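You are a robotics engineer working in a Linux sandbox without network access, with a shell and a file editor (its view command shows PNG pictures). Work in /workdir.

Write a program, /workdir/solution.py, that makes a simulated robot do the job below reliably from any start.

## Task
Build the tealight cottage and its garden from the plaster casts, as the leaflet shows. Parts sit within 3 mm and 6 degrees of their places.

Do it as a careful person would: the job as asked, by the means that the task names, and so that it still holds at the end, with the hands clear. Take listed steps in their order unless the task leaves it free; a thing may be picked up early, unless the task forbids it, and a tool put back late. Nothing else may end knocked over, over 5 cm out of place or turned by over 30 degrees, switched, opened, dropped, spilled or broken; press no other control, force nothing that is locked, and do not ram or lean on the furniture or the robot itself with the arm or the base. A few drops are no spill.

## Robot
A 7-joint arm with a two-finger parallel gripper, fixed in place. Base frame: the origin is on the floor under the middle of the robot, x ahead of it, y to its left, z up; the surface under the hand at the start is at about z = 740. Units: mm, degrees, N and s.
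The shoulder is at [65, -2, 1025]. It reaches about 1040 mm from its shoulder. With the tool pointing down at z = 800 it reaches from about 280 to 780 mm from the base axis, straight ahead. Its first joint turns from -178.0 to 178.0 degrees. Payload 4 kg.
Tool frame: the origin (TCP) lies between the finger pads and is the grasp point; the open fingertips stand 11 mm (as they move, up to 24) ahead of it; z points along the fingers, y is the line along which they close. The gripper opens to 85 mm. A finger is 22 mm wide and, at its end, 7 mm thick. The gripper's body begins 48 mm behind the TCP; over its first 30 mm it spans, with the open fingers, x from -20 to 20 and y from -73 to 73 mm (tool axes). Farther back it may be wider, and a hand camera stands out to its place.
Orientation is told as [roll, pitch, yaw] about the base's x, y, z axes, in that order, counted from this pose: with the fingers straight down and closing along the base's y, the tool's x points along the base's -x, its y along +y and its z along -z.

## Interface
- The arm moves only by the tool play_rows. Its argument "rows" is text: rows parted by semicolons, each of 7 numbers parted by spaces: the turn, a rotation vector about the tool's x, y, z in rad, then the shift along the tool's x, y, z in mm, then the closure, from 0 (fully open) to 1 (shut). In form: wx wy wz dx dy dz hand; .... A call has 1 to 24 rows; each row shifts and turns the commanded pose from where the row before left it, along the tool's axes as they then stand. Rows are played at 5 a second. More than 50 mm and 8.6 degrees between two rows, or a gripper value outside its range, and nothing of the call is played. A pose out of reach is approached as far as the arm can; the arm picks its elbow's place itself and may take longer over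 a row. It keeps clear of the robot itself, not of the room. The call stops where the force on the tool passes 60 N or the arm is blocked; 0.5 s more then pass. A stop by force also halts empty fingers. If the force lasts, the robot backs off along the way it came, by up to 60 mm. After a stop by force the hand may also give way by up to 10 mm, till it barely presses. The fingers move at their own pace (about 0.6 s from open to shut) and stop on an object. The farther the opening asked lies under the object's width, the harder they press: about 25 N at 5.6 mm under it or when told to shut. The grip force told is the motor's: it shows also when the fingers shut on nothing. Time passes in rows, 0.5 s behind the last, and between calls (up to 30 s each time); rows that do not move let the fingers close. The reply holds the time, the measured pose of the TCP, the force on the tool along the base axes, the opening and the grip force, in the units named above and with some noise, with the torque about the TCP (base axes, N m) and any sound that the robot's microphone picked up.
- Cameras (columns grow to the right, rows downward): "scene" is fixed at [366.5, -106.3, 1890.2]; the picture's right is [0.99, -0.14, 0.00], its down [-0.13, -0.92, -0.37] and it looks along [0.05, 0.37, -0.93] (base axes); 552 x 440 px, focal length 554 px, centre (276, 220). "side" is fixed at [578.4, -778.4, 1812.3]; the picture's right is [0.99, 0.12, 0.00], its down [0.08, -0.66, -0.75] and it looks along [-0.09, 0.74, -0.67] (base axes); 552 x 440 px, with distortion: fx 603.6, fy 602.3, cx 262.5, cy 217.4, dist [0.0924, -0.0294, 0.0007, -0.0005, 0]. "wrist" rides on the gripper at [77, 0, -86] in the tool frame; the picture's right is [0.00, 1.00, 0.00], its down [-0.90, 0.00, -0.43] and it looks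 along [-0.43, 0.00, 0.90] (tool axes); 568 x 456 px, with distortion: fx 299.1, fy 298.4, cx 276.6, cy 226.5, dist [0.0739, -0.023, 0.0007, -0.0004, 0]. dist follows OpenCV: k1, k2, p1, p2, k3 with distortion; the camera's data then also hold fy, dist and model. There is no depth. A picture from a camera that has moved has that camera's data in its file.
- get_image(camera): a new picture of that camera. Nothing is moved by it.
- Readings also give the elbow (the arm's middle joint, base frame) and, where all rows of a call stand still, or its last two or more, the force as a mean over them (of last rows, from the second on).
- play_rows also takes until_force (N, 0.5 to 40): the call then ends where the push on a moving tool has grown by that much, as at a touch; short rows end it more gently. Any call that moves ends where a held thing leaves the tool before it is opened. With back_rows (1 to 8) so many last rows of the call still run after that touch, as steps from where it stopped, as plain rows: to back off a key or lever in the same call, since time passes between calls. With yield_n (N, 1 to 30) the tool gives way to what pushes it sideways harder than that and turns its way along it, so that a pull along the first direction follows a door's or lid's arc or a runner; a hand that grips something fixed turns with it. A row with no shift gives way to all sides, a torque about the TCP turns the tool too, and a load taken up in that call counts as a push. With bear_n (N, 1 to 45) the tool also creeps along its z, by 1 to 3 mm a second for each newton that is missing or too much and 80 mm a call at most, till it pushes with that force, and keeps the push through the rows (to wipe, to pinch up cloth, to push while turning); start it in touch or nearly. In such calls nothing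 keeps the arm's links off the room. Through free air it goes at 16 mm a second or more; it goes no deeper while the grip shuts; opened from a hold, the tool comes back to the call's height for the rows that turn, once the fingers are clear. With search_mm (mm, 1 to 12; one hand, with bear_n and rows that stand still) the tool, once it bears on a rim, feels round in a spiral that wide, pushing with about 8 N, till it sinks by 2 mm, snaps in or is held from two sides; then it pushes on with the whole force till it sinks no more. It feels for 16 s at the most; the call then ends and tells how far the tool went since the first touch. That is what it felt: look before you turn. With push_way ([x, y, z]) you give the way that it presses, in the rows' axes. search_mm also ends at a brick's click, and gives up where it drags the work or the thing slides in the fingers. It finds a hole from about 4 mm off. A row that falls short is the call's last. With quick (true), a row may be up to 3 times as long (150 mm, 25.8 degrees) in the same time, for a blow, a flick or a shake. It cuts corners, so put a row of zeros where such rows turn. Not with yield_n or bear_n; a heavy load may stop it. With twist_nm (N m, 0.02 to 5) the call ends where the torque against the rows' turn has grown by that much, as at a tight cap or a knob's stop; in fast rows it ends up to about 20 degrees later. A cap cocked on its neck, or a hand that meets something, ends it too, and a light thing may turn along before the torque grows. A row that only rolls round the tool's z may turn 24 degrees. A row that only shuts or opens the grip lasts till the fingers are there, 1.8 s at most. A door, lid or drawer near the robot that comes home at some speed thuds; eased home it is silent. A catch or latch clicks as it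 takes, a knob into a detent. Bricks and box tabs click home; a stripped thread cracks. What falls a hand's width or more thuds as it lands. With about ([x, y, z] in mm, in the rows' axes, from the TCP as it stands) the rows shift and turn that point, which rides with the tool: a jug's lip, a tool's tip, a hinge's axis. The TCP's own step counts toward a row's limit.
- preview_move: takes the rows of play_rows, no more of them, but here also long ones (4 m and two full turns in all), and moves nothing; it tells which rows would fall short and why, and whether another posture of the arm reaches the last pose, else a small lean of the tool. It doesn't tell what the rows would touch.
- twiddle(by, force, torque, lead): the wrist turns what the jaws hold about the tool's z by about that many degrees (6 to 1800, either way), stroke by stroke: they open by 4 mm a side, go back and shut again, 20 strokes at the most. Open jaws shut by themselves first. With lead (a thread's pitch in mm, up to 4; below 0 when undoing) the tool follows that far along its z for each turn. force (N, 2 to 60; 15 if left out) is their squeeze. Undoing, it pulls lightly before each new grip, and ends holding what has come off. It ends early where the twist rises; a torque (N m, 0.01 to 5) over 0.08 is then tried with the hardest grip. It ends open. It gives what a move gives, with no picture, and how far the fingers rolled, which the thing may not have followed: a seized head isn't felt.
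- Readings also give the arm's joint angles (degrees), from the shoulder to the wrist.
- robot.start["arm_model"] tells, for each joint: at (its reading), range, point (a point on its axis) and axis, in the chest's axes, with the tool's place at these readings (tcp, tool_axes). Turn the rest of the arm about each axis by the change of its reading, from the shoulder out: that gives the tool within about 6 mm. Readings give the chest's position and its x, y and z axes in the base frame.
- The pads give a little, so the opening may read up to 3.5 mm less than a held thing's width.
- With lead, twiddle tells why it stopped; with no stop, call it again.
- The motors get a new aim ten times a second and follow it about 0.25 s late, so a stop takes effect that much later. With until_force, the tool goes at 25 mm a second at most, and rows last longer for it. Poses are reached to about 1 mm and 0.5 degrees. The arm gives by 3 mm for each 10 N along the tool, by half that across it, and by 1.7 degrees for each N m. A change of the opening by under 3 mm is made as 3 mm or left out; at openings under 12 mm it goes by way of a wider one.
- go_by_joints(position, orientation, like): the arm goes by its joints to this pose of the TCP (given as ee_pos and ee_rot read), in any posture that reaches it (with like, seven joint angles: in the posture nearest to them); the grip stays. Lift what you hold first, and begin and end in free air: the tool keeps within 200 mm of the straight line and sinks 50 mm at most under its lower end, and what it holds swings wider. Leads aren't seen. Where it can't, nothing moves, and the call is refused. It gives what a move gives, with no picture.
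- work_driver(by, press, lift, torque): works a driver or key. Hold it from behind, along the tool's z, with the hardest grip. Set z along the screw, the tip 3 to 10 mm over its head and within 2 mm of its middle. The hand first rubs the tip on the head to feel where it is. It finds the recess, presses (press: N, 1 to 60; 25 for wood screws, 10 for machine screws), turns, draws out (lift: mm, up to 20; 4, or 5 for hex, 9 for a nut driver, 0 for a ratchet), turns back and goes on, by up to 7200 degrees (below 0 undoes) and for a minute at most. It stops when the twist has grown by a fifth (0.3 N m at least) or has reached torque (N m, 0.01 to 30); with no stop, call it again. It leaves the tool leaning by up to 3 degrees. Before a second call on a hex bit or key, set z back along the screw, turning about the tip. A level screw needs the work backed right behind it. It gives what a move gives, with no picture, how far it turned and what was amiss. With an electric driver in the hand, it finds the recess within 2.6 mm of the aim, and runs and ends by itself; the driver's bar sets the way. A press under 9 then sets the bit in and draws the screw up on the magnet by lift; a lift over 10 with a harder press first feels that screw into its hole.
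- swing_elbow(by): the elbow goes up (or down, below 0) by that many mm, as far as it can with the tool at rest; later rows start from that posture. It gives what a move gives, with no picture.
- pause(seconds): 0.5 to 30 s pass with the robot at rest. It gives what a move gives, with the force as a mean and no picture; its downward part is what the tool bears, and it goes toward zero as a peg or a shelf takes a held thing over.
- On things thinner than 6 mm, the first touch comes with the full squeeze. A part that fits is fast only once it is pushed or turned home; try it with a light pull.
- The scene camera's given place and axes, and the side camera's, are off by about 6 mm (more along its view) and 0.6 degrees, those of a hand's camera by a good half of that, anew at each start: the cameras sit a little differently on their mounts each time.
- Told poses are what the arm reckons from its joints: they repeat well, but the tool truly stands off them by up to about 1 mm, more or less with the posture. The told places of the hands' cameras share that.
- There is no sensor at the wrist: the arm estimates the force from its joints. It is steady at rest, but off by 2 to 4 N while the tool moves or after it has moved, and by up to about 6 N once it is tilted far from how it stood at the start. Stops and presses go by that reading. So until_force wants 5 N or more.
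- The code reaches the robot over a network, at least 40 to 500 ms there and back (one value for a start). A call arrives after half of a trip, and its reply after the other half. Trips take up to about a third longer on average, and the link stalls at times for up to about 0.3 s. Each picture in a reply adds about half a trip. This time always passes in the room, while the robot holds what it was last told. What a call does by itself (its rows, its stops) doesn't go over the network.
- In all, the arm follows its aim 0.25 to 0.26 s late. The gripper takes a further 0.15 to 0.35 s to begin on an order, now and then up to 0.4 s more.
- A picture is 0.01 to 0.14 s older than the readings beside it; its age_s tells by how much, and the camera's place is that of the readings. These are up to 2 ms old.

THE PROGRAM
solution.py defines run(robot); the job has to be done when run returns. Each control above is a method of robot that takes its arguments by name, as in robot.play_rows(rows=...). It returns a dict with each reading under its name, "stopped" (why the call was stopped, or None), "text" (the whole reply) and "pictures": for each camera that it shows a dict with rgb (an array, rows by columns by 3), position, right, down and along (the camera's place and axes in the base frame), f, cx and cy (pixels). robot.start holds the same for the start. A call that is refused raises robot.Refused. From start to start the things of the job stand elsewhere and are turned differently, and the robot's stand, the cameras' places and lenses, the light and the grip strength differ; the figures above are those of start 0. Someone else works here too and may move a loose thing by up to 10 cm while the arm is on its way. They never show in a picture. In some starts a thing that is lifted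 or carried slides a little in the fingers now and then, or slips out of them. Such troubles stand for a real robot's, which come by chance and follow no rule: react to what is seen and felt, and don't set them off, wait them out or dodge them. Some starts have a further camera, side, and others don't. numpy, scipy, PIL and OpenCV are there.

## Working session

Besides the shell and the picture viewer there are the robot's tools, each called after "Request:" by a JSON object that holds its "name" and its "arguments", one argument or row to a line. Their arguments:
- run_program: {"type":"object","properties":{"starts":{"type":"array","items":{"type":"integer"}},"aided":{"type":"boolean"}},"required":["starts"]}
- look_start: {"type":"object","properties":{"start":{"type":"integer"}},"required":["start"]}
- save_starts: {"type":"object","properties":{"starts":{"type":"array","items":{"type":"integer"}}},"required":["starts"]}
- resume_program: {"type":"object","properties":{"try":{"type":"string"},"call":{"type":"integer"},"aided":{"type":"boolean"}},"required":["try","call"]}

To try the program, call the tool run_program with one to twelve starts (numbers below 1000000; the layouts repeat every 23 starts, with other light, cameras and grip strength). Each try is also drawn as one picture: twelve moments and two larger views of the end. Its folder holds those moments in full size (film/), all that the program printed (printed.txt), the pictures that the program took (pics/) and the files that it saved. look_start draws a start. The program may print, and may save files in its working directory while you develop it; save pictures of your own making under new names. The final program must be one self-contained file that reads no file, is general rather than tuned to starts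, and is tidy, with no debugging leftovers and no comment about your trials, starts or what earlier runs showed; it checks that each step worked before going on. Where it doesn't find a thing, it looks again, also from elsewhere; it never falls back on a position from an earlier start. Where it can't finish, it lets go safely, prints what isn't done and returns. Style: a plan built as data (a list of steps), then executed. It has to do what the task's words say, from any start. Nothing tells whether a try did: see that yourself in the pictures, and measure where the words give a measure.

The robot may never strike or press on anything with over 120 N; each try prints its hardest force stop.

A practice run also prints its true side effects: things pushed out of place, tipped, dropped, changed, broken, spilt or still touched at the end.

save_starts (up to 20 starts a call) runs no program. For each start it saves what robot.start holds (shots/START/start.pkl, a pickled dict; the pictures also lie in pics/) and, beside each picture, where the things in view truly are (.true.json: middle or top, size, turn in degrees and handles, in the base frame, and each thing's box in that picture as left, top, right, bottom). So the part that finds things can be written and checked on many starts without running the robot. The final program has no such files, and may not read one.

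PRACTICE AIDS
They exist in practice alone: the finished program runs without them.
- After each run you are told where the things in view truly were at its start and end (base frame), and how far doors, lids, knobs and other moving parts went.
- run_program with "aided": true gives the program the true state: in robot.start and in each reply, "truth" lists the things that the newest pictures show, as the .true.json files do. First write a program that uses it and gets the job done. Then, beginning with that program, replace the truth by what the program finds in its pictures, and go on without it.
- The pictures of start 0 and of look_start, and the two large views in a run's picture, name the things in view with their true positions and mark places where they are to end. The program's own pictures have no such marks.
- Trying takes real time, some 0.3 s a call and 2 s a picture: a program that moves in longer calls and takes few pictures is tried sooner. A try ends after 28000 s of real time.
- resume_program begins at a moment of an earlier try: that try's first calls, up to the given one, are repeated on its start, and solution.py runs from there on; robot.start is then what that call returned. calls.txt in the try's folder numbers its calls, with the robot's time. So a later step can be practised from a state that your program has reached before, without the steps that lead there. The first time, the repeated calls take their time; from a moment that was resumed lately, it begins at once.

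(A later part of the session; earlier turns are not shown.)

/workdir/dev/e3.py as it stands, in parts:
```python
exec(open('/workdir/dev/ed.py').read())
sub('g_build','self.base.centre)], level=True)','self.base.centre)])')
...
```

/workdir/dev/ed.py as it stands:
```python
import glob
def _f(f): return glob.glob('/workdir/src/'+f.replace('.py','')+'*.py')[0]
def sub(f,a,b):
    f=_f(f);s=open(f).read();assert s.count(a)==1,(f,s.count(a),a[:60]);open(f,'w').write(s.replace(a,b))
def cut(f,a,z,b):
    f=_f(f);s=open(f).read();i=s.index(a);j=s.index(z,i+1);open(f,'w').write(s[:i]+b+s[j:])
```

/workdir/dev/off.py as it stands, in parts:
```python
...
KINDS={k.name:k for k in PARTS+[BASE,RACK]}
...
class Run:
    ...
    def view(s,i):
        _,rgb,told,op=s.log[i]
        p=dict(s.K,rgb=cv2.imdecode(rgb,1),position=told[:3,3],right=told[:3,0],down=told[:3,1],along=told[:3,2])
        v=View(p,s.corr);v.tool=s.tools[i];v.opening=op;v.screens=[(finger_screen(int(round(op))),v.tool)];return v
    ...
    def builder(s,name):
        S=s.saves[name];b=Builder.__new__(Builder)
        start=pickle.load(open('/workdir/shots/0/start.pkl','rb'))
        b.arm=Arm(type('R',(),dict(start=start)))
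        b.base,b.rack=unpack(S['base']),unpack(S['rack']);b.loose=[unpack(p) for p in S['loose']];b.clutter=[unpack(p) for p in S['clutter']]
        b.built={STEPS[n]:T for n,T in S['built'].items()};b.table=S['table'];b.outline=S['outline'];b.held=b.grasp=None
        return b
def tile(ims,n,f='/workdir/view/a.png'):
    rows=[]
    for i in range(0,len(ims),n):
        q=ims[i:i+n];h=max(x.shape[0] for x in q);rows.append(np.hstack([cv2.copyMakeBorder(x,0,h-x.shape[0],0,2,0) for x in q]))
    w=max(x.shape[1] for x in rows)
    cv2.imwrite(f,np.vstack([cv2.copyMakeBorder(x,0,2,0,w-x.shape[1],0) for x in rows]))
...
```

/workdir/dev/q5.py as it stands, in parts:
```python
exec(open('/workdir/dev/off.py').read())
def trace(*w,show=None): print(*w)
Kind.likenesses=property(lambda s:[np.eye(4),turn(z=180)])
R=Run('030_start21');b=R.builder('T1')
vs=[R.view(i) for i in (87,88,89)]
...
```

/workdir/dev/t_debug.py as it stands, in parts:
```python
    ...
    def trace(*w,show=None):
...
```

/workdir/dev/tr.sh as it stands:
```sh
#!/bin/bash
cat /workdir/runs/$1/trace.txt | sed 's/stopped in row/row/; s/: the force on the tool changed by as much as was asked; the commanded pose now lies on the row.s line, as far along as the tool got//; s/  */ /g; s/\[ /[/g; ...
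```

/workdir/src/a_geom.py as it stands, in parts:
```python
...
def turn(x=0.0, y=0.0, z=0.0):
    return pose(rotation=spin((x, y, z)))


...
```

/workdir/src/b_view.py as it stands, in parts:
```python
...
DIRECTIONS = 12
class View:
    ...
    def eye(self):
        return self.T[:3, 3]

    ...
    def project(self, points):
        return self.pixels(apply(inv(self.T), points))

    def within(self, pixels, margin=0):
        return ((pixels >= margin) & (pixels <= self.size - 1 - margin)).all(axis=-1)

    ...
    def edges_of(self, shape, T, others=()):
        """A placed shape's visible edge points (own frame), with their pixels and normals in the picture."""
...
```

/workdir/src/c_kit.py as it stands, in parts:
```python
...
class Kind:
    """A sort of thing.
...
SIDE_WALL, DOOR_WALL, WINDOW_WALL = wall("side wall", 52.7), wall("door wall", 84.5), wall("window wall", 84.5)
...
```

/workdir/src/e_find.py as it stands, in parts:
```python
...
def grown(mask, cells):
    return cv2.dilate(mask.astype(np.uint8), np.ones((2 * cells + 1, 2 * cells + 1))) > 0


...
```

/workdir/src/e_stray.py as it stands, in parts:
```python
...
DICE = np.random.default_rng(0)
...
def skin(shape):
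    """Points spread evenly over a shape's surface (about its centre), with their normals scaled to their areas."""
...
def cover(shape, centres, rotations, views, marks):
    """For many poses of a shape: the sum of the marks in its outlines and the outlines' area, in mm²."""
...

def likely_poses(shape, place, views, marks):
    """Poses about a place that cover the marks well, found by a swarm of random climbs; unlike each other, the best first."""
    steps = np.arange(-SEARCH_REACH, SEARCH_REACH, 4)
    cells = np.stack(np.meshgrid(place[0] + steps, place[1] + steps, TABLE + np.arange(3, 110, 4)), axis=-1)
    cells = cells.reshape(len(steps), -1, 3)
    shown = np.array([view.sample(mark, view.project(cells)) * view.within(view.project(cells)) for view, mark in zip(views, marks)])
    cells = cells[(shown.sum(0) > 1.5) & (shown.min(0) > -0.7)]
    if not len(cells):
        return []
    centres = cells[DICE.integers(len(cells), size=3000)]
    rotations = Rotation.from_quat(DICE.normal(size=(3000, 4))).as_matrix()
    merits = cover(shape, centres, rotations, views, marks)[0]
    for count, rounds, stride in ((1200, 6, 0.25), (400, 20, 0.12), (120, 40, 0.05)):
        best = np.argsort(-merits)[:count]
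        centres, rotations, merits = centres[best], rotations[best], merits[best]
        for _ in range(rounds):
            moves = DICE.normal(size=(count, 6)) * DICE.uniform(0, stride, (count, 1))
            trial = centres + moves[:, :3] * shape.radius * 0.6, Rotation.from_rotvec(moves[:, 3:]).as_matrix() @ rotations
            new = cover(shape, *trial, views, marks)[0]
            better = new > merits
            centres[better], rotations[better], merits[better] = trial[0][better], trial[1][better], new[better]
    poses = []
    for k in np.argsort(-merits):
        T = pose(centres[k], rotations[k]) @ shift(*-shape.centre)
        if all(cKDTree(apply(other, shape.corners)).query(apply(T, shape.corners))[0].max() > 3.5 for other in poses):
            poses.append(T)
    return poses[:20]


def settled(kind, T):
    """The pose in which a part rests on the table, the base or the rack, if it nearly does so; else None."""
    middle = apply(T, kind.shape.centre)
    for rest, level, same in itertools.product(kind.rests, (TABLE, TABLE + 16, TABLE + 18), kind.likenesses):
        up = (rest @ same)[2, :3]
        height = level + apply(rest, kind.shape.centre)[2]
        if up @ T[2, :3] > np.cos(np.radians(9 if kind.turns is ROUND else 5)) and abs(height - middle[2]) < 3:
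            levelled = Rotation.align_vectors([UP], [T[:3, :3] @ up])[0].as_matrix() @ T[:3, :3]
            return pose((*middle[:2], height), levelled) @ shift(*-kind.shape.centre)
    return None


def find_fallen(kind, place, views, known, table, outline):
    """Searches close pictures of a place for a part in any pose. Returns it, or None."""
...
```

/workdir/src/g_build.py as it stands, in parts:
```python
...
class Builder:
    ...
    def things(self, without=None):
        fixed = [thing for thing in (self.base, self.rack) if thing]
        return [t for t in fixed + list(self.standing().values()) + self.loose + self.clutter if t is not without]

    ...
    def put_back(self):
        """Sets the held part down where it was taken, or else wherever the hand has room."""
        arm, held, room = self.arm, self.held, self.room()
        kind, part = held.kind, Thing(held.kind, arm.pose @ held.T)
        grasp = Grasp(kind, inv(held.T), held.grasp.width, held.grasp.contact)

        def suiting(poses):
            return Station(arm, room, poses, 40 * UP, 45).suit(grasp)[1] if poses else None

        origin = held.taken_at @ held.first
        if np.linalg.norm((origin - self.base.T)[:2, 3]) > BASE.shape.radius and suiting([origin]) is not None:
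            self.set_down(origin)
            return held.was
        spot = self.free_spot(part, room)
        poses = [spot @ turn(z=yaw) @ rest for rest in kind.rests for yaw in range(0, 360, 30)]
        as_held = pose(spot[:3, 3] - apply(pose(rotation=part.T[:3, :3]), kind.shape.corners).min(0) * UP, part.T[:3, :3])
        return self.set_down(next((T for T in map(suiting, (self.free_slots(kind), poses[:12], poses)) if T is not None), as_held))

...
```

Request:
{"name": "run_program", "arguments": {
  "starts": [0,1,2,3,4,5,6,7,8,9]
}}

```text
start 0: the program ran to its end; ended at 356 s after 181 calls; force stops 0; side effects: none; picture: runs/031_start0/film.png
truly, at the start (base frame, mm): garden base middle [398.0, 271.0, 748.0], turned -106.0 degrees; battery tealight middle [620.0, 233.0, 757.0], turned -88.0 degrees; corner post middle [326.0, 112.0, 776.0], turned -40.0 degrees; corner post middle [250.0, 188.0, 776.0], turned 152.0 degrees; corner post middle [526.0, 398.0, 776.0], turned -84.0 degrees; corner post middle [74.0, 480.0, 776.0], turned 148.0 degrees; picket fence middle [180.0, 322.0, 764.0], turned -45.0 degrees; picket fence middle [209.0, 350.0, 764.0], turned -45.0 degrees; side wall middle [237.0, 378.0, 776.0], turned -45.0 degrees; side wall middle [265.0, 407.0, 776.0], turned -45.0 degrees; door wall middle [293.0, 435.0, 776.0], turned -45.0 degrees; window wall middle [322.0, 463.0, 776.0], turned -45.0 degrees; cottage gable middle [-9.0, 564.0, 770.0], turned -60.0 degrees; roof slab middle [801.0, 61.0, 754.0], turned -47.0 degrees; chimney pot middle [569.0, 205.0, 752.0], turned -111.0 degrees; potted fir middle [576.0, 1.0, 769.0], turned -29.0 degrees
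truly, at the end (base frame, mm): garden base middle [398.0, 271.0, 748.0], turned -106.0 degrees; battery tealight middle [620.0, 233.0, 757.0], turned -88.0 degrees; corner post middle [326.0, 112.0, 776.0], turned -40.0 degrees; corner post middle [250.0, 188.0, 776.0], turned 152.0 degrees; corner post middle [526.0, 398.0, 776.0], turned -84.0 degrees; corner post middle [74.0, 480.0, 776.0], turned 148.0 degrees; picket fence middle [180.0, 322.0, 764.0], turned -45.0 degrees; picket fence middle [209.0, 350.0, 764.0], turned -45.0 degrees; side wall middle [237.0, 378.0, 776.0], turned -45.0 degrees; side wall middle [265.0, 407.0, 776.0], turned -45.0 degrees; door wall middle [293.0, 435.0, 776.0], turned -45.0 degrees; window wall middle [419.0, 477.0, 743.0], turned -85.0 degrees; cottage gable middle [1.0, 552.0, 749.0], turned 105.0 degrees; roof slab middle [801.0, 61.0, 754.0], turned -47.0 degrees; chimney pot middle [566.0, 171.0, 748.0], turned -22.0 degrees; potted fir middle [544.0, -53.0, 753.0], turned -5.0 degrees
built 0 N 17.7 presses 0

start 1: the program ran to its end; ended at 385 s after 200 calls; force stops 0; side effects: none; picture: runs/031_start1/film.png
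truly, at the start (base frame, mm): garden base middle [417.0, 394.0, 748.0], turned -124.0 degrees; battery tealight middle [297.0, 272.0, 757.0], turned 37.0 degrees; corner post middle [24.0, 613.0, 776.0], turned 125.0 degrees; corner post middle [361.0, 574.0, 776.0], turned -137.0 degrees; corner post middle [279.0, 322.0, 776.0], turned 62.0 degrees; corner post middle [122.0, 636.0, 776.0], turned 146.0 degrees; picket fence middle [180.0, 392.0, 764.0], turned -45.0 degrees; picket fence middle [209.0, 421.0, 764.0], turned -45.0 degrees; side wall middle [237.0, 449.0, 776.0], turned -45.0 degrees; side wall middle [265.0, 477.0, 776.0], turned -45.0 degrees; door wall middle [293.0, 506.0, 776.0], turned -45.0 degrees; window wall middle [322.0, 534.0, 776.0], turned -45.0 degrees; cottage gable middle [116.0, 529.0, 770.0], turned 85.0 degrees; roof slab middle [458.0, 134.0, 754.0], turned 137.0 degrees; chimney pot middle [629.0, 159.0, 752.0], turned 159.0 degrees; potted fir middle [672.0, 33.0, 769.0], turned 102.0 degrees
truly, at the end (base frame, mm): garden base middle [417.0, 394.0, 748.0], turned -124.0 degrees; battery tealight middle [296.0, 269.0, 757.0], turned 65.0 degrees; corner post middle [24.0, 613.0, 776.0], turned 125.0 degrees; corner post middle [361.0, 574.0, 776.0], turned -137.0 degrees; corner post middle [279.0, 322.0, 776.0], turned 62.0 degrees; corner post middle [122.0, 636.0, 776.0], turned 146.0 degrees; picket fence middle [156.0, 395.0, 761.0], turned -98.0 degrees; picket fence middle [209.0, 421.0, 764.0], turned -45.0 degrees; side wall middle [237.0, 449.0, 776.0], turned -45.0 degrees; side wall middle [265.0, 477.0, 776.0], turned -45.0 degrees; door wall middle [293.0, 506.0, 776.0], turned -45.0 degrees; window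 wall middle [322.0, 534.0, 776.0], turned -45.0 degrees; cottage gable middle [116.0, 529.0, 770.0], turned 85.0 degrees; roof slab middle [458.0, 134.0, 754.0], turned 137.0 degrees; chimney pot middle [629.0, 159.0, 752.0], turned 159.0 degrees; potted fir middle [703.0, 22.0, 753.0], turned 81.0 degrees
built 0 N 34.7 presses 0

start 2: the program ran to its end; ended at 445 s after 192 calls; force stops 0; side effects: none; picture: runs/031_start2/film.png
truly, at the start (base frame, mm): garden base middle [481.0, -56.0, 748.0], turned -93.0 degrees; battery tealight middle [708.0, -441.0, 757.0], turned -3.0 degrees; corner post middle [619.0, 311.0, 776.0], turned -164.0 degrees; corner post middle [374.0, 260.0, 776.0], turned 58.0 degrees; corner post middle [372.0, 451.0, 776.0], turned -170.0 degrees; corner post middle [647.0, -3.0, 776.0], turned 59.0 degrees; picket fence middle [394.0, 159.0, 764.0], turned -95.0 degrees; picket fence middle [434.0, 155.0, 764.0], turned -95.0 degrees; side wall middle [474.0, 152.0, 776.0], turned -95.0 degrees; side wall middle [514.0, 148.0, 776.0], turned -95.0 degrees; door wall middle [554.0, 144.0, 776.0], turned -95.0 degrees; window wall middle [593.0, 140.0, 776.0], turned -95.0 degrees; cottage gable middle [485.0, 308.0, 770.0], turned 167.0 degrees; roof slab middle [399.0, -376.0, 754.0], turned -129.0 degrees; chimney pot middle [607.0, -169.0, 752.0], turned 168.0 degrees; potted fir middle [730.0, -293.0, 769.0], turned -111.0 degrees
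truly, at the end (base frame, mm): garden base middle [481.0, -56.0, 748.0], turned -93.0 degrees; battery tealight middle [663.0, -445.0, 757.0], turned 13.0 degrees; corner post middle [619.0, 311.0, 776.0], turned -164.0 degrees; corner post middle [374.0, 260.0, 776.0], turned 58.0 degrees; corner post middle [372.0, 451.0, 776.0], turned -170.0 degrees; corner post middle [647.0, -3.0, 776.0], turned 59.0 degrees; picket fence middle [394.0, 159.0, 764.0], turned -95.0 degrees; picket fence middle [434.0, 155.0, 764.0], turned -95.0 degrees; side wall middle [474.0, 152.0, 776.0], turned -95.0 degrees; side wall middle [407.0, 284.0, 766.0], turned 130.0 degrees; door wall middle [554.0, 144.0, 776.0], turned -95.0 degrees; window wall middle [593.0, 140.0, 776.0], turned -95.0 degrees; cottage gable middle [485.0, 308.0, 770.0], turned 167.0 degrees; roof slab middle [399.0, -376.0, 754.0], turned -129.0 degrees; chimney pot middle [607.0, -169.0, 752.0], turned 168.0 degrees; potted fir middle [561.0, -190.0, 753.0], turned -81.0 degrees
built 0 N 20.8 presses 0

start 3: the program ran to its end; ended at 360 s after 181 calls; force stops 0; side effects: ct post1 broken; picture: runs/031_start3/film.png
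truly, at the start (base frame, mm): garden base middle [476.0, 466.0, 748.0], turned -44.0 degrees; battery tealight middle [857.0, 176.0, 757.0], turned 168.0 degrees; corner post middle [74.0, 611.0, 776.0], turned -146.0 degrees; corner post middle [344.0, 281.0, 776.0], turned 151.0 degrees; corner post middle [257.0, 378.0, 776.0], turned -31.0 degrees; corner post middle [214.0, 703.0, 776.0], turned 115.0 degrees; picket fence middle [182.0, 455.0, 764.0], turned -48.0 degrees; picket fence middle [212.0, 481.0, 764.0], turned -48.0 degrees; side wall middle [242.0, 508.0, 776.0], turned -48.0 degrees; side wall middle [272.0, 535.0, 776.0], turned -48.0 degrees; door wall middle [302.0, 561.0, 776.0], turned -48.0 degrees; window wall middle [332.0, 588.0, 776.0], turned -48.0 degrees; cottage gable middle [324.0, 743.0, 770.0], turned 87.0 degrees; roof slab middle [639.0, 271.0, 754.0], turned 163.0 degrees; chimney pot middle [444.0, 235.0, 752.0], turned -47.0 degrees; potted fir middle [375.0, 383.0, 769.0], turned 21.0 degrees
truly, at the end (base frame, mm): garden base middle [476.0, 466.0, 748.0], turned -44.0 degrees; battery tealight middle [857.0, 176.0, 757.0], turned 168.0 degrees; corner post middle [74.0, 611.0, 776.0], turned -146.0 degrees; corner post middle [2511.0, -8140.0, -59997.0], turned -100.0 degrees; corner post middle [257.0, 378.0, 776.0], turned -31.0 degrees; corner post middle [214.0, 703.0, 776.0], turned 115.0 degrees; picket fence middle [204.0, 465.0, 763.0], turned -48.0 degrees; picket fence middle [213.0, 483.0, 764.0], turned -48.0 degrees; side wall middle [242.0, 508.0, 776.0], turned -48.0 degrees; side wall middle [340.0, 498.0, 775.0], turned -48.0 degrees; door wall middle [302.0, 561.0, 776.0], turned -48.0 degrees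; window wall middle [331.0, 588.0, 776.0], turned -48.0 degrees; cottage gable middle [324.0, 743.0, 770.0], turned 87.0 degrees; roof slab middle [639.0, 271.0, 754.0], turned 163.0 degrees; chimney pot middle [444.0, 235.0, 752.0], turned -47.0 degrees; potted fir middle [375.0, 383.0, 769.0], turned 21.0 degrees
built 0 N 17.5 presses 0

start 4: the program ran to its end; ended at 364 s after 190 calls; force stops 0; side effects: none; picture: runs/031_start4/film.png
truly, at the start (base frame, mm): garden base middle [465.0, 303.0, 748.0], turned -52.0 degrees; battery tealight middle [806.0, 150.0, 757.0], turned -179.0 degrees; corner post middle [244.0, 695.0, 776.0], turned -8.0 degrees; corner post middle [187.0, 514.0, 776.0], turned -107.0 degrees; corner post middle [368.0, 215.0, 776.0], turned -104.0 degrees; corner post middle [479.0, 517.0, 776.0], turned 118.0 degrees; picket fence middle [231.0, 370.0, 764.0], turned -47.0 degrees; picket fence middle [260.0, 397.0, 764.0], turned -47.0 degrees; side wall middle [290.0, 425.0, 776.0], turned -47.0 degrees; side wall middle [319.0, 452.0, 776.0], turned -47.0 degrees; door wall middle [348.0, 479.0, 776.0], turned -47.0 degrees; window wall middle [378.0, 506.0, 776.0], turned -47.0 degrees; cottage gable middle [258.0, 596.0, 770.0], turned 143.0 degrees; roof slab middle [499.0, 56.0, 754.0], turned 144.0 degrees; chimney pot middle [665.0, -63.0, 752.0], turned 149.0 degrees; potted fir middle [661.0, 251.0, 769.0], turned -31.0 degrees
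truly, at the end (base frame, mm): garden base middle [465.0, 303.0, 748.0], turned -52.0 degrees; battery tealight middle [806.0, 150.0, 757.0], turned -179.0 degrees; corner post middle [244.0, 695.0, 776.0], turned -8.0 degrees; corner post middle [187.0, 514.0, 776.0], turned -107.0 degrees; corner post middle [368.0, 215.0, 776.0], turned -104.0 degrees; corner post middle [479.0, 517.0, 776.0], turned 118.0 degrees; picket fence middle [231.0, 370.0, 764.0], turned -47.0 degrees; picket fence middle [260.0, 397.0, 764.0], turned -47.0 degrees; side wall middle [290.0, 425.0, 776.0], turned -47.0 degrees; side wall middle [319.0, 452.0, 776.0], turned -47.0 degrees; door wall middle [345.0, 476.0, 776.0], turned -47.0 degrees; window wall middle [342.0, 517.0, 773.0], turned -47.0 degrees; cottage gable middle [258.0, 596.0, 770.0], turned 143.0 degrees; roof slab middle [499.0, 56.0, 754.0], turned 144.0 degrees; chimney pot middle [665.0, -63.0, 752.0], turned 149.0 degrees; potted fir middle [661.0, 251.0, 769.0], turned -31.0 degrees
built 0 N 17.5 presses 0

start 5: the program ran to its end; ended at 355 s after 189 calls; force stops 0; side effects: none; picture: runs/031_start5/film.png
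truly, at the start (base frame, mm): garden base middle [544.0, 471.0, 748.0], turned -36.0 degrees; battery tealight middle [758.0, 384.0, 757.0], turned 90.0 degrees; corner post middle [93.0, 611.0, 776.0], turned -170.0 degrees; corner post middle [297.0, 367.0, 776.0], turned 122.0 degrees; corner post middle [214.0, 571.0, 776.0], turned 39.0 degrees; corner post middle [116.0, 518.0, 776.0], turned -162.0 degrees; picket fence middle [272.0, 455.0, 764.0], turned -36.0 degrees; picket fence middle [295.0, 487.0, 764.0], turned -36.0 degrees; side wall middle [319.0, 520.0, 776.0], turned -36.0 degrees; side wall middle [343.0, 552.0, 776.0], turned -36.0 degrees; door wall middle [366.0, 584.0, 776.0], turned -36.0 degrees; window wall middle [390.0, 617.0, 776.0], turned -36.0 degrees; cottage gable middle [189.0, 659.0, 770.0], turned -34.0 degrees; roof slab middle [592.0, 166.0, 754.0], turned 61.0 degrees; chimney pot middle [676.0, 21.0, 752.0], turned 71.0 degrees; potted fir middle [904.0, 287.0, 769.0], turned -36.0 degrees
truly, at the end (base frame, mm): garden base middle [544.0, 471.0, 748.0], turned -36.0 degrees; battery tealight middle [758.0, 384.0, 757.0], turned 90.0 degrees; corner post middle [93.0, 611.0, 776.0], turned -170.0 degrees; corner post middle [297.0, 367.0, 776.0], turned 122.0 degrees; corner post middle [214.0, 571.0, 776.0], turned 39.0 degrees; corner post middle [116.0, 518.0, 776.0], turned -162.0 degrees; picket fence middle [272.0, 455.0, 764.0], turned -36.0 degrees; picket fence middle [295.0, 487.0, 764.0], turned -36.0 degrees; side wall middle [316.0, 516.0, 776.0], turned -36.0 degrees; side wall middle [345.0, 555.0, 776.0], turned -36.0 degrees; door wall middle [366.0, 584.0, 776.0], turned -36.0 degrees; window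 wall middle [333.0, 518.0, 793.0], turned 52.0 degrees; cottage gable middle [165.0, 705.0, 749.0], turned 156.0 degrees; roof slab middle [592.0, 166.0, 754.0], turned 61.0 degrees; chimney pot middle [676.0, 21.0, 752.0], turned 71.0 degrees; potted fir middle [904.0, 287.0, 769.0], turned -36.0 degrees
built 0 N 24.6 presses 0

start 6: the program ran to its end; ended at 374 s after 178 calls; force stops 0; side effects: none; picture: runs/031_start6/film.png
truly, at the start (base frame, mm): garden base middle [467.0, 315.0, 748.0], turned -101.0 degrees; battery tealight middle [614.0, 14.0, 757.0], turned -51.0 degrees; corner post middle [168.0, 589.0, 776.0], turned 151.0 degrees; corner post middle [178.0, 498.0, 776.0], turned -56.0 degrees; corner post middle [211.0, 563.0, 776.0], turned 97.0 degrees; corner post middle [591.0, 435.0, 776.0], turned 83.0 degrees; picket fence middle [244.0, 381.0, 764.0], turned -45.0 degrees; picket fence middle [272.0, 409.0, 764.0], turned -45.0 degrees; side wall middle [301.0, 438.0, 776.0], turned -45.0 degrees; side wall middle [329.0, 466.0, 776.0], turned -45.0 degrees; door wall middle [357.0, 495.0, 776.0], turned -45.0 degrees; window wall middle [385.0, 523.0, 776.0], turned -45.0 degrees; cottage gable middle [152.0, 703.0, 770.0], turned 60.0 degrees; roof slab middle [565.0, 118.0, 754.0], turned -28.0 degrees; chimney pot middle [812.0, 58.0, 752.0], turned 146.0 degrees; potted fir middle [704.0, -48.0, 769.0], turned 43.0 degrees
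truly, at the end (base frame, mm): garden base middle [467.0, 315.0, 748.0], turned -101.0 degrees; battery tealight middle [614.0, 14.0, 757.0], turned -51.0 degrees; corner post middle [184.0, 562.0, 776.0], turned -166.0 degrees; corner post middle [178.0, 498.0, 776.0], turned -56.0 degrees; corner post middle [211.0, 563.0, 776.0], turned 97.0 degrees; corner post middle [591.0, 435.0, 776.0], turned 83.0 degrees; picket fence middle [244.0, 381.0, 764.0], turned -45.0 degrees; picket fence middle [272.0, 409.0, 764.0], turned -45.0 degrees; side wall middle [301.0, 438.0, 776.0], turned -45.0 degrees; side wall middle [329.0, 466.0, 776.0], turned -45.0 degrees; door wall middle [357.0, 495.0, 776.0], turned -45.0 degrees; window wall middle [474.0, 482.0, 743.0], turned -119.0 degrees; cottage gable middle [152.0, 703.0, 770.0], turned 60.0 degrees; roof slab middle [603.0, 111.0, 754.0], turned -19.0 degrees; chimney pot middle [812.0, 58.0, 752.0], turned 146.0 degrees; potted fir middle [688.0, -119.0, 769.0], turned 37.0 degrees
built 0 N 20.2 presses 0

start 7: the program ran to its end; ended at 357 s after 186 calls; force stops 0; side effects: none; picture: runs/031_start7/film.png
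truly, at the start (base frame, mm): garden base middle [440.0, 357.0, 748.0], turned 40.0 degrees; battery tealight middle [676.0, 194.0, 757.0], turned -48.0 degrees; corner post middle [298.0, 268.0, 776.0], turned -146.0 degrees; corner post middle [198.0, 693.0, 776.0], turned -54.0 degrees; corner post middle [428.0, 522.0, 776.0], turned 162.0 degrees; corner post middle [401.0, 581.0, 776.0], turned 128.0 degrees; picket fence middle [157.0, 416.0, 764.0], turned -68.0 degrees; picket fence middle [194.0, 431.0, 764.0], turned -68.0 degrees; side wall middle [231.0, 447.0, 776.0], turned -68.0 degrees; side wall middle [268.0, 462.0, 776.0], turned -68.0 degrees; door wall middle [305.0, 477.0, 776.0], turned -68.0 degrees; window wall middle [342.0, 492.0, 776.0], turned -68.0 degrees; cottage gable middle [21.0, 544.0, 770.0], turned 14.0 degrees; roof slab middle [692.0, 6.0, 754.0], turned -37.0 degrees; chimney pot middle [593.0, 329.0, 752.0], turned 19.0 degrees; potted fir middle [545.0, 235.0, 769.0], turned -71.0 degrees
truly, at the end (base frame, mm): garden base middle [440.0, 357.0, 748.0], turned 40.0 degrees; battery tealight middle [676.0, 194.0, 757.0], turned -48.0 degrees; corner post middle [298.0, 268.0, 776.0], turned -146.0 degrees; corner post middle [198.0, 693.0, 776.0], turned -54.0 degrees; corner post middle [358.0, 552.0, 749.0], turned -128.0 degrees; corner post middle [401.0, 581.0, 776.0], turned 128.0 degrees; picket fence middle [189.0, 412.0, 774.0], turned -60.0 degrees; picket fence middle [194.0, 431.0, 764.0], turned -68.0 degrees; side wall middle [231.0, 447.0, 776.0], turned -68.0 degrees; side wall middle [268.0, 462.0, 776.0], turned -68.0 degrees; door wall middle [305.0, 477.0, 776.0], turned -68.0 degrees; window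 wall middle [342.0, 492.0, 776.0], turned -68.0 degrees; cottage gable middle [21.0, 544.0, 770.0], turned 14.0 degrees; roof slab middle [692.0, 6.0, 754.0], turned -37.0 degrees; chimney pot middle [593.0, 329.0, 752.0], turned 19.0 degrees; potted fir middle [545.0, 235.0, 770.0], turned -71.0 degrees
built 0 N 16.5 presses 0

start 8: the program ran to its end; ended at 359 s after 166 calls; force stops 0; side effects: none; picture: runs/031_start8/film.png
truly, at the start (base frame, mm): garden base middle [502.0, 338.0, 748.0], turned 44.0 degrees; battery tealight middle [544.0, 166.0, 757.0], turned -51.0 degrees; corner post middle [460.0, 621.0, 776.0], turned 1.0 degrees; corner post middle [206.0, 660.0, 776.0], turned 129.0 degrees; corner post middle [121.0, 519.0, 776.0], turned -134.0 degrees; corner post middle [167.0, 503.0, 776.0], turned -147.0 degrees; picket fence middle [266.0, 322.0, 764.0], turned -26.0 degrees; picket fence middle [283.0, 358.0, 764.0], turned -26.0 degrees; side wall middle [300.0, 394.0, 776.0], turned -26.0 degrees; side wall middle [318.0, 430.0, 776.0], turned -26.0 degrees; door wall middle [335.0, 466.0, 776.0], turned -26.0 degrees; window wall middle [352.0, 503.0, 776.0], turned -26.0 degrees; cottage gable middle [225.0, 564.0, 770.0], turned -129.0 degrees; roof slab middle [751.0, -103.0, 754.0], turned -131.0 degrees; chimney pot middle [662.0, -27.0, 752.0], turned 71.0 degrees; potted fir middle [720.0, 132.0, 769.0], turned -104.0 degrees
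truly, at the end (base frame, mm): garden base middle [502.0, 338.0, 748.0], turned 44.0 degrees; battery tealight middle [544.0, 166.0, 757.0], turned -51.0 degrees; corner post middle [460.0, 621.0, 776.0], turned 1.0 degrees; corner post middle [206.0, 660.0, 776.0], turned 129.0 degrees; corner post middle [121.0, 519.0, 776.0], turned -134.0 degrees; corner post middle [167.0, 503.0, 776.0], turned -147.0 degrees; picket fence middle [266.0, 322.0, 764.0], turned -26.0 degrees; picket fence middle [283.0, 358.0, 764.0], turned -26.0 degrees; side wall middle [300.0, 394.0, 776.0], turned -26.0 degrees; side wall middle [369.0, 364.0, 754.0], turned 47.0 degrees; door wall middle [335.0, 466.0, 776.0], turned -26.0 degrees; window wall middle [352.0, 503.0, 776.0], turned -26.0 degrees; cottage gable middle [250.0, 607.0, 749.0], turned 58.0 degrees; roof slab middle [745.0, -89.0, 754.0], turned -135.0 degrees; chimney pot middle [695.0, -89.0, 752.0], turned 61.0 degrees; potted fir middle [720.0, 132.0, 769.0], turned -104.0 degrees
built 0 N 17.6 presses 0

start 9: the program ran to its end; ended at 415 s after 206 calls; force stops 0; side effects: ct pot1 broken; picture: runs/031_start9/film.png
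truly, at the start (base frame, mm): garden base middle [494.0, 355.0, 748.0], turned -49.0 degrees; battery tealight middle [409.0, 238.0, 757.0], turned -141.0 degrees; corner post middle [567.0, 199.0, 776.0], turned -87.0 degrees; corner post middle [452.0, 751.0, 776.0], turned -20.0 degrees; corner post middle [281.0, 599.0, 776.0], turned -136.0 degrees; corner post middle [335.0, 261.0, 776.0], turned 162.0 degrees; picket fence middle [301.0, 463.0, 764.0], turned -55.0 degrees; picket fence middle [334.0, 486.0, 764.0], turned -55.0 degrees; side wall middle [366.0, 509.0, 776.0], turned -55.0 degrees; side wall middle [399.0, 532.0, 776.0], turned -55.0 degrees; door wall middle [432.0, 555.0, 776.0], turned -55.0 degrees; window wall middle [465.0, 578.0, 776.0], turned -55.0 degrees; cottage gable middle [159.0, 622.0, 770.0], turned 88.0 degrees; roof slab middle [680.0, 236.0, 754.0], turned -115.0 degrees; chimney pot middle [711.0, 105.0, 752.0], turned -112.0 degrees; potted fir middle [880.0, 229.0, 769.0], turned 136.0 degrees
truly, at the end (base frame, mm): garden base middle [494.0, 355.0, 748.0], turned -49.0 degrees; battery tealight middle [409.0, 238.0, 757.0], turned -141.0 degrees; corner post middle [567.0, 199.0, 776.0], turned -87.0 degrees; corner post middle [452.0, 751.0, 776.0], turned -20.0 degrees; corner post middle [281.0, 599.0, 776.0], turned -136.0 degrees; corner post middle [335.0, 261.0, 776.0], turned 162.0 degrees; picket fence middle [301.0, 463.0, 764.0], turned -55.0 degrees; picket fence middle [334.0, 486.0, 764.0], turned -55.0 degrees; side wall middle [366.0, 509.0, 776.0], turned -55.0 degrees; side wall middle [394.0, 543.0, 761.0], turned -62.0 degrees; door wall middle [435.0, 556.0, 776.0], turned -55.0 degrees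; window wall middle [465.0, 578.0, 776.0], turned -55.0 degrees; cottage gable middle [140.0, 635.0, 770.0], turned 70.0 degrees; roof slab middle [641.0, 288.0, 758.0], turned -93.0 degrees; chimney pot middle [711.0, 105.0, 752.0], turned -112.0 degrees; potted fir middle [880.0, 229.0, 769.0], turned 136.0 degrees
built 0 N 32.6 presses 0
```

```bash
cd /workdir && for s in 3 9; do dev/tr.sh 031_start$s | grep -E "^(DROPPED|SOUND|STOP|opening|failed)" | cut -c1-200; done; cat > dev/q6.py <<'EOF'
exec(open('/workdir/dev/off.py').read())
ims=[]
for s in range(10):
    R=Run('031_start%d'%s)
    for l in open(R.d+'/trace.txt'):
        if l.startswith('DROPPED'):
            n,p,idx=eval(l[8:]);v=R.view(idx[0]);c=v.project(np.array(p)).astype(int)
            im=cv2.warpAffine(v.rgb[:,:,::-1],np.float32([[.7,0,105-.7*c[0]],[0,.7,100-.7*c[1]]]),(210,200))
            im=np.clip((im/255.)**0.75*255,0,255).astype('uint8');cv2.putText(im,'%d %s'%(s,n),(3,14),0,0.5,(0,255,255),1);ims.append(im)
tile(ims,8)
EOF
python3 dev/q6.py
```

```text
opening 6.8 21.7 [-1.2 -0.1 -0.4]
DROPPED ('side wall', [284.9, 556.2, 760.0], [22, 23, 24, 25, 26])
opening 18.0 22.3 [0. 0.1 0.4]
SOUND @97 heard: crash
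DROPPED ('post', [353.1, 269.8, 760.0], [30, 31, 32, 33, 34])
opening 17.5 21.8 [-1.1 1.6 -1.3]
DROPPED ('chimney pot', [435.9, 288.4, 760.0], [38, 39, 40, 41, 42])
opening 6.0 21.1 [-2.3 0.5 -2.2]
DROPPED ('fence', [186.7, 461.0, 760.0], [46, 47, 48, 49, 50])
opening 6.8 19.1 [-0.3 0.7 0.7]
DROPPED ('side wall', [386.1, 531.9, 760.0], [21, 22, 23, 24, 25])
opening 18.0 17.6 [1.4 -0.1 1.7]
DROPPED ('gable', [140.7, 630.6, 760.0], [29, 30, 31, 32, 33])
opening 17.2 18.2 [-0.2 -0.2 0.3]
SOUND @149 heard: crash, thud
DROPPED ('chimney pot', [553.7, 83.7, 760.0], [37, 38, 39, 40, 41])
opening 22.0 17.8 [-1.2 -0.4 0.5]
SOUND @185 heard: thud
DROPPED ('slab', [655.9, 263.6, 760.0], [46, 47, 48, 49, 50])
```

View /workdir/view/a.png

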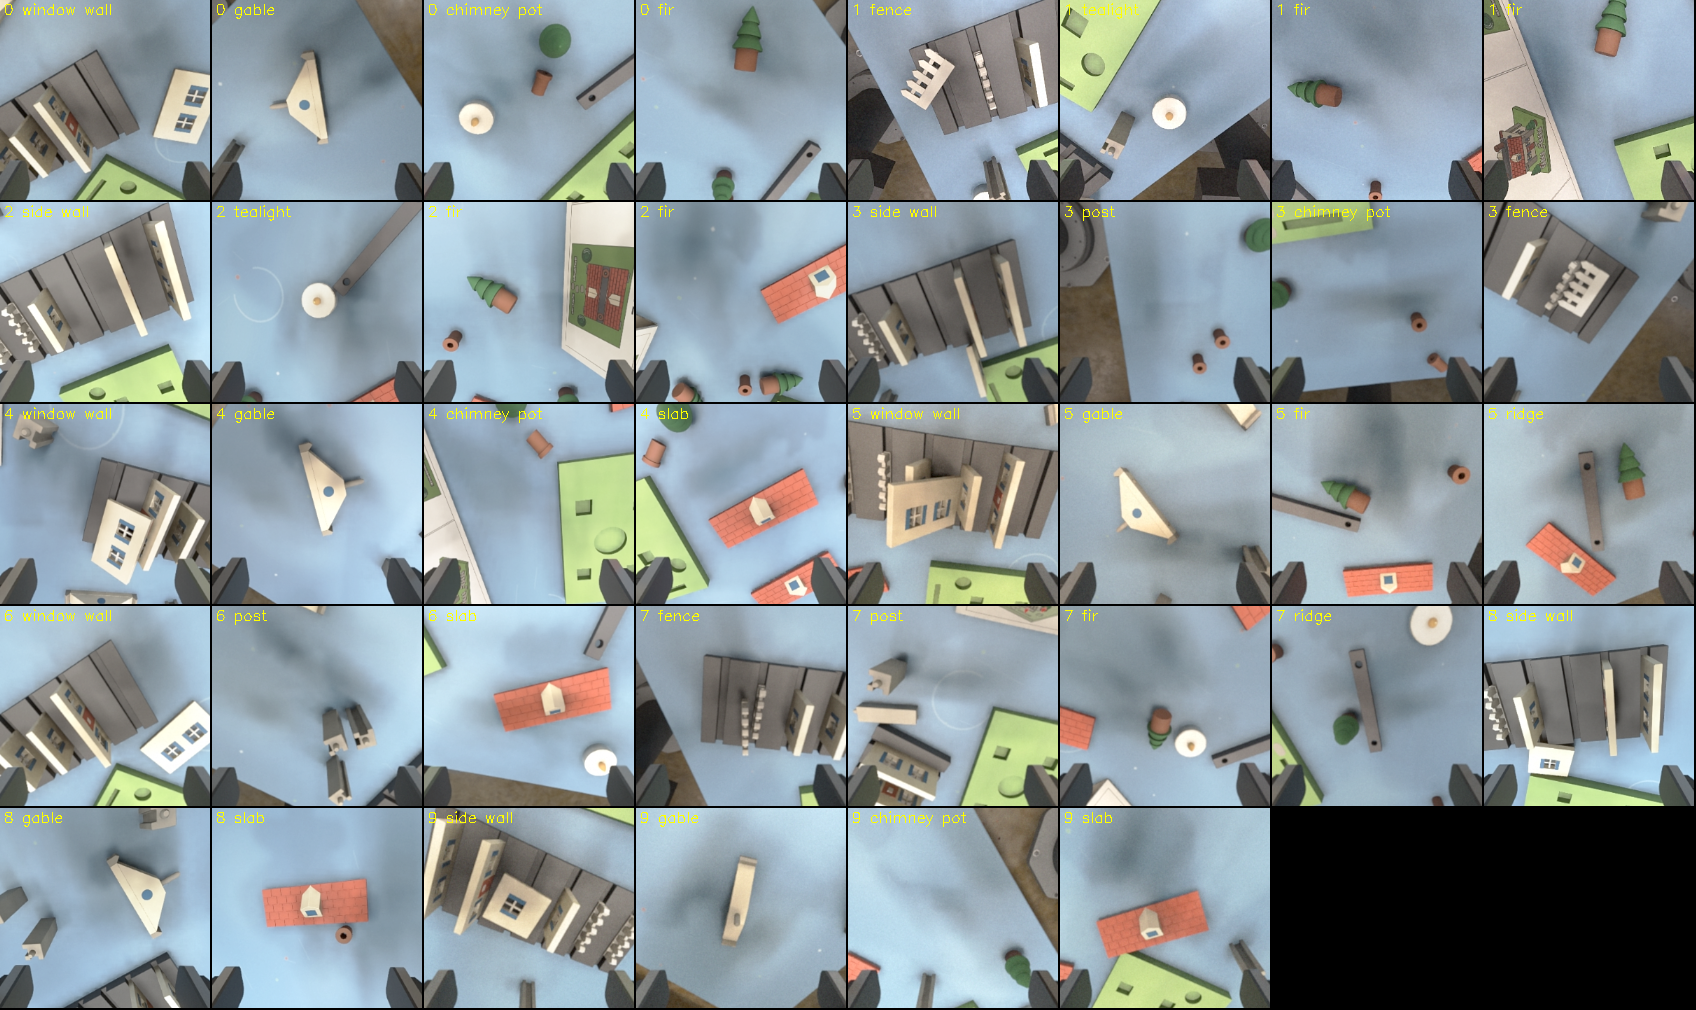

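```bash
cd /workdir && cat > dev/e4.py <<'EOF'
exec(open('/workdir/dev/ed.py').read())
cut('e_stray','def likely_poses','    steps = np.arange(-SEARCH','''def edge_distances(view, mark):
    """How far each pixel lies from an edge of the marked area: a picture for each direction, one below the other."""
    near = grown(mark > 0.4, 4)
    return np.vstack([cv2.distanceTransform((~(near & (ridge > 0.25))).astype(np.uint8), cv2.DIST_L2, 3)
                      for ridge in np.split(view.ridges, DIRECTIONS)])


def contour(shape, centres, rotations, views, distances, reach):
    """For many poses of a shape: how well its edges lie on those of the pictures, from 0 to 1."""
    points, tangents, n1, n2, crease = shape.marks
    some = np.linspace(0, len(points) - 1, min(len(points), int(240 - 160 * crease.mean()))).astype(int)
    points, tangents, n1, n2 = (a[some] @ rotations.transpose(0, 2, 1) for a in (points - shape.centre, tangents, n1, n2))
    points, met, shown = points + centres[:, None], 0.0, 1e-6
    for view, distance in zip(views, distances):
        a, b = ((n * (view.eye - centres)[:, None]).sum(-1) > 0 for n in (n1, n2))
        poses, picks = np.nonzero((a != b) | a & crease[some] & (not shape.matt))
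        pixels = view.project(points[poses, picks])
        way = view.project(points[poses, picks] + tangents[poses, picks]) - pixels
        weights = np.linalg.norm(way, axis=1) * view.within(pixels)
        x, y = np.clip(pixels + 0.5, 0, view.size - 1).astype(int).T
        layer = np.round(np.arctan2(-way[:, 0], way[:, 1]) / np.pi * DIRECTIONS).astype(int) % DIRECTIONS
        met = met + np.bincount(poses, weights / (1 + (distance[y + layer * view.size[1], x] / reach) ** 2), len(centres))
        shown = shown + np.bincount(poses, weights, len(centres))
    return met / shown


def likely_poses(shape, place, views, marks):
    """Poses about a place that fill the marks and meet their edges, found by a swarm of random climbs."""
    def merit(centres, rotations, reach):
        total, area = cover(shape, centres, rotations, views, marks)
        return total / (area + usual_area) + contour(shape, centres, rotations, views, distances, reach)

    usual_area = len(views) * np.linalg.norm(skin(shape)[1], axis=1).sum() / 4
    distances = [edge_distances(view, mark) for view, mark in zip(views, marks)]
''')
cut('e_stray','    merits = cover(shape, centres','    poses = []','''    for count, rounds, stride, reach in ((3000, 2, 0.4, 8), (1000, 10, 0.25, 6), (350, 25, 0.14, 4), (100, 40, 0.06, 2.5)):
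        merits = merit(centres, rotations, reach)
        best = np.argsort(-merits)[:count]
        centres, rotations, merits = centres[best], rotations[best], merits[best]
        for _ in range(rounds):
            moves = DICE.normal(size=(count, 6)) * DICE.uniform(0, stride, (count, 1))
            trial = centres + moves[:, :3] * shape.radius * 0.6, Rotation.from_rotvec(moves[:, 3:]).as_matrix() @ rotations
            new = merit(*trial, reach)
            better = new > merits
            centres[better], rotations[better], merits[better] = trial[0][better], trial[1][better], new[better]
''')
sub('e_stray','poses[:20]','poses[:12]')
EOF
python3 dev/e4.py; cat > dev/fall.py <<'EOF'
exec(open('/workdir/dev/off.py').read())
out=[]
def trace(*w,show=None): out.append(w)
if not hasattr(Kind,'likenesses'): Kind.likenesses=property(lambda s:[np.eye(4),turn(z=180)])
NV=int(os.environ.get('NV',4))
def cases(runs):
  for s in runs:
    if s=='x':
        R=Run('030_start21');b=R.builder('T1');b.loose=[t for t in b.loose if t.kind not in (DOOR_WALL,WINDOW_WALL)]
        yield 'x',R,b,[('window wall',[305,525,760],[87,88,89],None)]*2;continue
    R=Run('031_start%s'%s);L=[eval(l[8:]) for l in open(R.d+'/trace.txt') if l.startswith('DROPPED')]
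    yield s,R,None,[c+('T%d'%i,) for i,c in enumerate(L)]
ims=[]
for s,R,b0,L in cases(sys.argv[2:]):
    extra=[]
    for n,p,idx,T in L:
        b=b0 or R.builder(T);vs=[R.view(i) for i in idx[:NV]];out.clear();t0=time.time()
        known=[t for t in b.things() if t.kind or t.shape.radius>150]+extra
        th=find_fallen(KINDS[n],np.array(p,float),vs,known,b.table,b.outline)
        F=sorted([w for w in out if w[0]=='fallen'],key=lambda w:-w[3])
        print(s,n,'%.0fs'%(time.time()-t0),[w[2:] for w in out if w[0]=='found'],[(w[2],w[3],w[4][0]) for w in F[:4]],flush=True)
        v=vs[0];c=v.project(th.centre if th else np.array(p));z=1.3
        im=cv2.warpAffine(v.rgb[:,:,::-1],np.float32([[z,0,105-z*c[0]],[0,z,100-z*c[1]]]),(210,200))
        im=np.clip((im/255.)**0.75*255,0,255).astype('uint8');cv2.putText(im,'%s %s'%(s,n),(3,14),0,0.5,(0,255,255),1)
        if th:
            for u in (v.edges_of(*th.body,[t.body for t in known if t.kind])[1]-c)*z+(105,100): cv2.circle(im,(int(u[0]*16),int(u[1]*16)),10,(0,0,255),-1,cv2.LINE_AA,4)
            extra.append(th)
        ims.append(im)
tile(ims,8,'/workdir/view/%s.png'%sys.argv[1])
EOF
export OMP_NUM_THREADS=1 OPENBLAS_NUM_THREADS=1; python3 dev/fall.py a x 0 1 2 3 4 > /tmp/a.txt 2>&1 & python3 dev/fall.py b 5 6 7 8 9 > /tmp/b.txt 2>&1; wait; cat /tmp/a.txt /tmp/b.txt | sed 's/array//g; s/  */ /g' | cut -c1-190; python3 -c "
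import cv2,numpy as np;cv2.imwrite('/workdir/view/a.png',np.vstack([cv2.imread('/workdir/view/%s.png'%n) for n in 'ab']))"
```

```text
x window wall 5s [(0.66, False, ([270.7, 516.7, 789.7]), ([-0.4 , -0.68, 0.62]))] [(0.66, 80, 0.84), (0.66, 80, 0.82), (0.66, 79, 0.84), (0.58, 51, 0.78)]
x window wall 4s [(0.88, False, ([275.7, 491.5, 775. ]), ([0.01, 0.2 , 0.98]))] [(0.87, 69, 0.36), (0.87, 69, 0.37), (0.87, 69, 0.36), (0.87, 69, 0.36)]
0 window wall 5s [(0.97, True, ([419.1, 476.6, 743.4]), ([ 0., -1., 0.]))] [(0.97, 242, 0.87), (0.97, 241, 0.86), (0.97, 241, 0.86), (0.97, 241, 0.86)]
0 gable 6s [(0.84, True, ([ 1.8, 551.3, 749. ]), ([-1., -0., 0.]))] [(0.81, 226, 0.97), (0.81, 225, 0.97), (0.81, 224, 0.97), (0.81, 224, 0.97)]
0 chimney pot 6s [(0.87, False, ([566. , 170.2, 748.2]), ([-0.67, -0.74, 0.05]))] [(0.87, 57, 0.88), (0.86, 54, 0.88), (0.85, 53, 0.88), (0.56, 14, 0.7)]
0 fir 6s [(0.8, False, ([543.1, -54.6, 751.6]), ([-0.93, -0.25, -0.25]))] [(0.8, 81, 0.42), (0.79, 80, 0.43), (0.79, 79, 0.43), (0.78, 78, 0.43)]
1 fence 7s [(0.6, True, ([155.7, 394.4, 759.4]), ([ 0. , 1. , -0.02]))] [(0.86, 280, 0.82), (0.86, 280, 0.82), (0.86, 279, 0.82), (0.86, 279, 0.83)]
1 tealight 6s [(0.9, True, ([296.4, 269.4, 757. ]), ([-0., -0., 1.]))] [(0.91, 112, 0.78), (0.91, 111, 0.79), (0.91, 110, 0.79), (0.9, 109, 0.79)]
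1 fir 6s [(0.83, False, ([704.4, 21.4, 753. ]), ([ 0.13, 0.96, -0.24]))] [(0.83, 98, 0.46), (0.82, 95, 0.46), (0.81, 94, 0.46), (0.82, 94, 0.46)]
1 fir 8s [(0.82, False, ([626.6, 327.7, 752.5]), ([ 0.63, 0.73, -0.25]))] [(0.82, 92, 0.43), (0.82, 92, 0.43), (0.79, 85, 0.43), (0.8, 85, 0.43)]
2 side wall 5s [(0.93, False, ([404.6, 282.4, 767.3]), ([-1. , -0.01, 0.01]))] [(0.92, 104, 0.44), (0.93, 104, 0.44), (0.92, 102, 0.44), (0.92, 102, 0.45)]
2 tealight 6s [(0.86, True, ([ 662. , -445.4, 757. ]), ([ 0., -0., 1.]))] [(0.83, 88, 0.86), (0.8, 83, 0.86), (0.79, 79, 0.85), (0.79, 77, 0.86)]
2 fir 7s [(0.82, False, ([ 666.9, -119.6, 751.6]), ([ 0.2 , 0.95, -0.26]))] [(0.82, 94, 0.49), (0.81, 93, 0.49), (0.82, 93, 0.48), (0.82, 92, 0.49)]
2 fir 7s [(0.73, False, ([ 558.7, -191.6, 753.1]), ([-0.18, 0.95, -0.26]))] [(0.73, 61, 0.43), (0.72, 60, 0.43), (0.72, 59, 0.44), (0.73, 59, 0.44)]
3 side wall 5s [(0.92, False, ([340.8, 497.8, 775. ]), ([ 0.89, 0. , -0.45]))] [(0.92, 189, 0.77), (0.92, 188, 0.78), (0.91, 165, 0.78), (0.91, 164, 0.77)]
<string>:1216: RuntimeWarning: overflow encountered in square
3 post 6s [] [(0.29, -23, 0.02), (0.29, -34, -0.09), (0.25, -39, 0.02), (0.25, -39, -0.01)]
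3 chimney pot 7s [(0.81, False, ([414. , 170.6, 748.2]), ([0.22, 0.97, 0.06]))] [(0.81, 60, 0.65), (0.8, 58, 0.66), (0.79, 55, 0.65), (0.56, 17, 0.46)]
3 fence 7s [(0.69, True, ([204.2, 464.8, 761.4]), ([-0. , 1. , -0.02]))] [(0.78, 186, 0.66), (0.77, 186, 0.66), (0.78, 186, 0.66), (0.78, 185, 0.66)]
4 window wall 5s [(0.93, False, ([342.3, 517.1, 774. ]), ([ 0. , 0.79, -0.61]))] [(0.93, 190, 0.61), (0.93, 190, 0.61), (0.93, 189, 0.61), (0.92, 185, 0.61)]
4 gable 5s [(0.84, True, ([115.9, 629.9, 749. ]), ([-1., 0., 0.]))] [(0.86, 238, 0.97), (0.86, 237, 0.97), (0.85, 236, 0.97), (0.85, 236, 0.97)]
4 chimney pot 6s [(0.9, False, ([618.9, 270. , 748.5]), ([ 0.46, -0.89, 0.06]))] [(0.9, 81, 0.89), (0.57, 14, 0.51), (0.45, 0, 0.62), (0.45, 0, 0.74)]
4 slab 5s [(0.92, True, ([589.9, 139.6, 753.5]), ([ 0., -0., 1.]))] [(0.93, 345, 0.85), (0.93, 345, 0.85), (0.93, 345, 0.85), (0.92, 344, 0.85)]
5 window wall 6s [] [(0.9, 198, 0.25), (0.9, 196, 0.25), (0.9, 195, 0.23), (0.9, 194, 0.23)]
5 gable 6s [(0.84, True, ([165.6, 705.3, 749. ]), ([-1., -0., -0.]))] [(0.84, 245, 0.98), (0.84, 245, 0.98), (0.84, 245, 0.98), (0.84, 244, 0.98)]
5 fir 7s [(0.75, True, ([731.4, 135.9, 752.5]), ([-0.37, 0.9 , -0.22]))] [(0.78, 81, 0.47), (0.78, 79, 0.47), (0.79, 79, 0.47), (0.78, 78, 0.47)]
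5 ridge 5s [(0.89, True, ([678.3, 162.8, 745.7]), ([-0., -0., 1.]))] [(0.92, 342, 0.91), (0.92, 342, 0.91), (0.92, 342, 0.91), (0.92, 341, 0.92)]
6 window wall 5s [(0.91, True, ([474.6, 483.1, 743.4]), ([ 0., -1., 0.]))] [(0.97, 201, 0.8), (0.97, 200, 0.8), (0.97, 199, 0.82), (0.97, 199, 0.82)]
6 post 6s [(0.83, True, ([184.4, 562.4, 776. ]), ([-0., 0., 1.]))] [(0.84, 164, 0.68), (0.84, 164, 0.68), (0.84, 164, 0.68), (0.84, 164, 0.68)]
6 slab 5s [(0.92, True, ([604.2, 111. , 753.5]), ([-0., 0., 1.]))] [(0.92, 337, 0.86), (0.92, 337, 0.86), (0.92, 337, 0.86), (0.92, 337, 0.86)]
7 fence 7s [(0.24, True, ([ 74.7, 387.5, 756. ]), ([-0., 0., 1.]))] [(0.32, -67, 0.45), (0.28, -84, 0.48), (0.29, -86, 0.48), (0.28, -92, 0.52)]
7 post 7s [(0.87, False, ([357.5, 551.6, 749.1]), ([-0.01, -1. , 0. ]))] [(0.87, 131, 0.94), (0.59, 62, 0.92), (0.58, 61, 0.92), (0.59, 51, 0.92)]
7 fir 7s [(0.71, False, ([717.8, 191.5, 752.5]), ([ 0.33, 0.91, -0.26]))] [(0.71, 67, 0.45), (0.72, 65, 0.45), (0.71, 64, 0.44), (0.7, 61, 0.43)]
7 ridge 6s [(0.94, True, ([573.8, 220.1, 745.7]), ([0., 0., 1.]))] [(0.94, 321, 0.82), (0.93, 315, 0.83), (0.93, 315, 0.84), (0.92, 309, 0.83)]
8 side wall 6s [(0.95, False, ([368.1, 362.9, 753.7]), ([-0.1 , 0.95, -0.28]))] [(0.95, 188, 0.81), (0.96, 186, 0.81), (0.95, 185, 0.82), (0.96, 185, 0.82)]
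8 gable 6s [(0.91, True, ([250.6, 606.4, 749. ]), ([-1., -0., 0.]))] [(0.85, 239, 0.97), (0.85, 239, 0.97), (0.85, 238, 0.97), (0.84, 237, 0.97)]
8 slab 6s [(0.93, True, ([745. , -89.2, 753.5]), ([-0., -0., 1.]))] [(0.95, 453, 0.86), (0.95, 451, 0.86), (0.95, 451, 0.86), (0.95, 451, 0.86)]
9 side wall 5s [(0.5, True, ([394.9, 543.7, 759.4]), ([ 0., -1., 0.]))] [(0.95, 185, 0.78), (0.95, 184, 0.77), (0.95, 184, 0.78), (0.95, 184, 0.78)]
9 gable 6s [(0.86, True, ([140.3, 635.2, 769.5]), ([ 0., -0., 1.]))] [(0.89, 295, 0.98), (0.89, 294, 0.98), (0.89, 294, 0.98), (0.89, 293, 0.98)]
9 chimney pot 0s [] []
9 slab 6s [(0.92, False, ([641.5, 287.6, 758.5]), ([ 0. , -0.31, 0.95]))] [(0.92, 363, 0.84), (0.92, 362, 0.84), (0.92, 362, 0.84), (0.91, 361, 0.84)]
```

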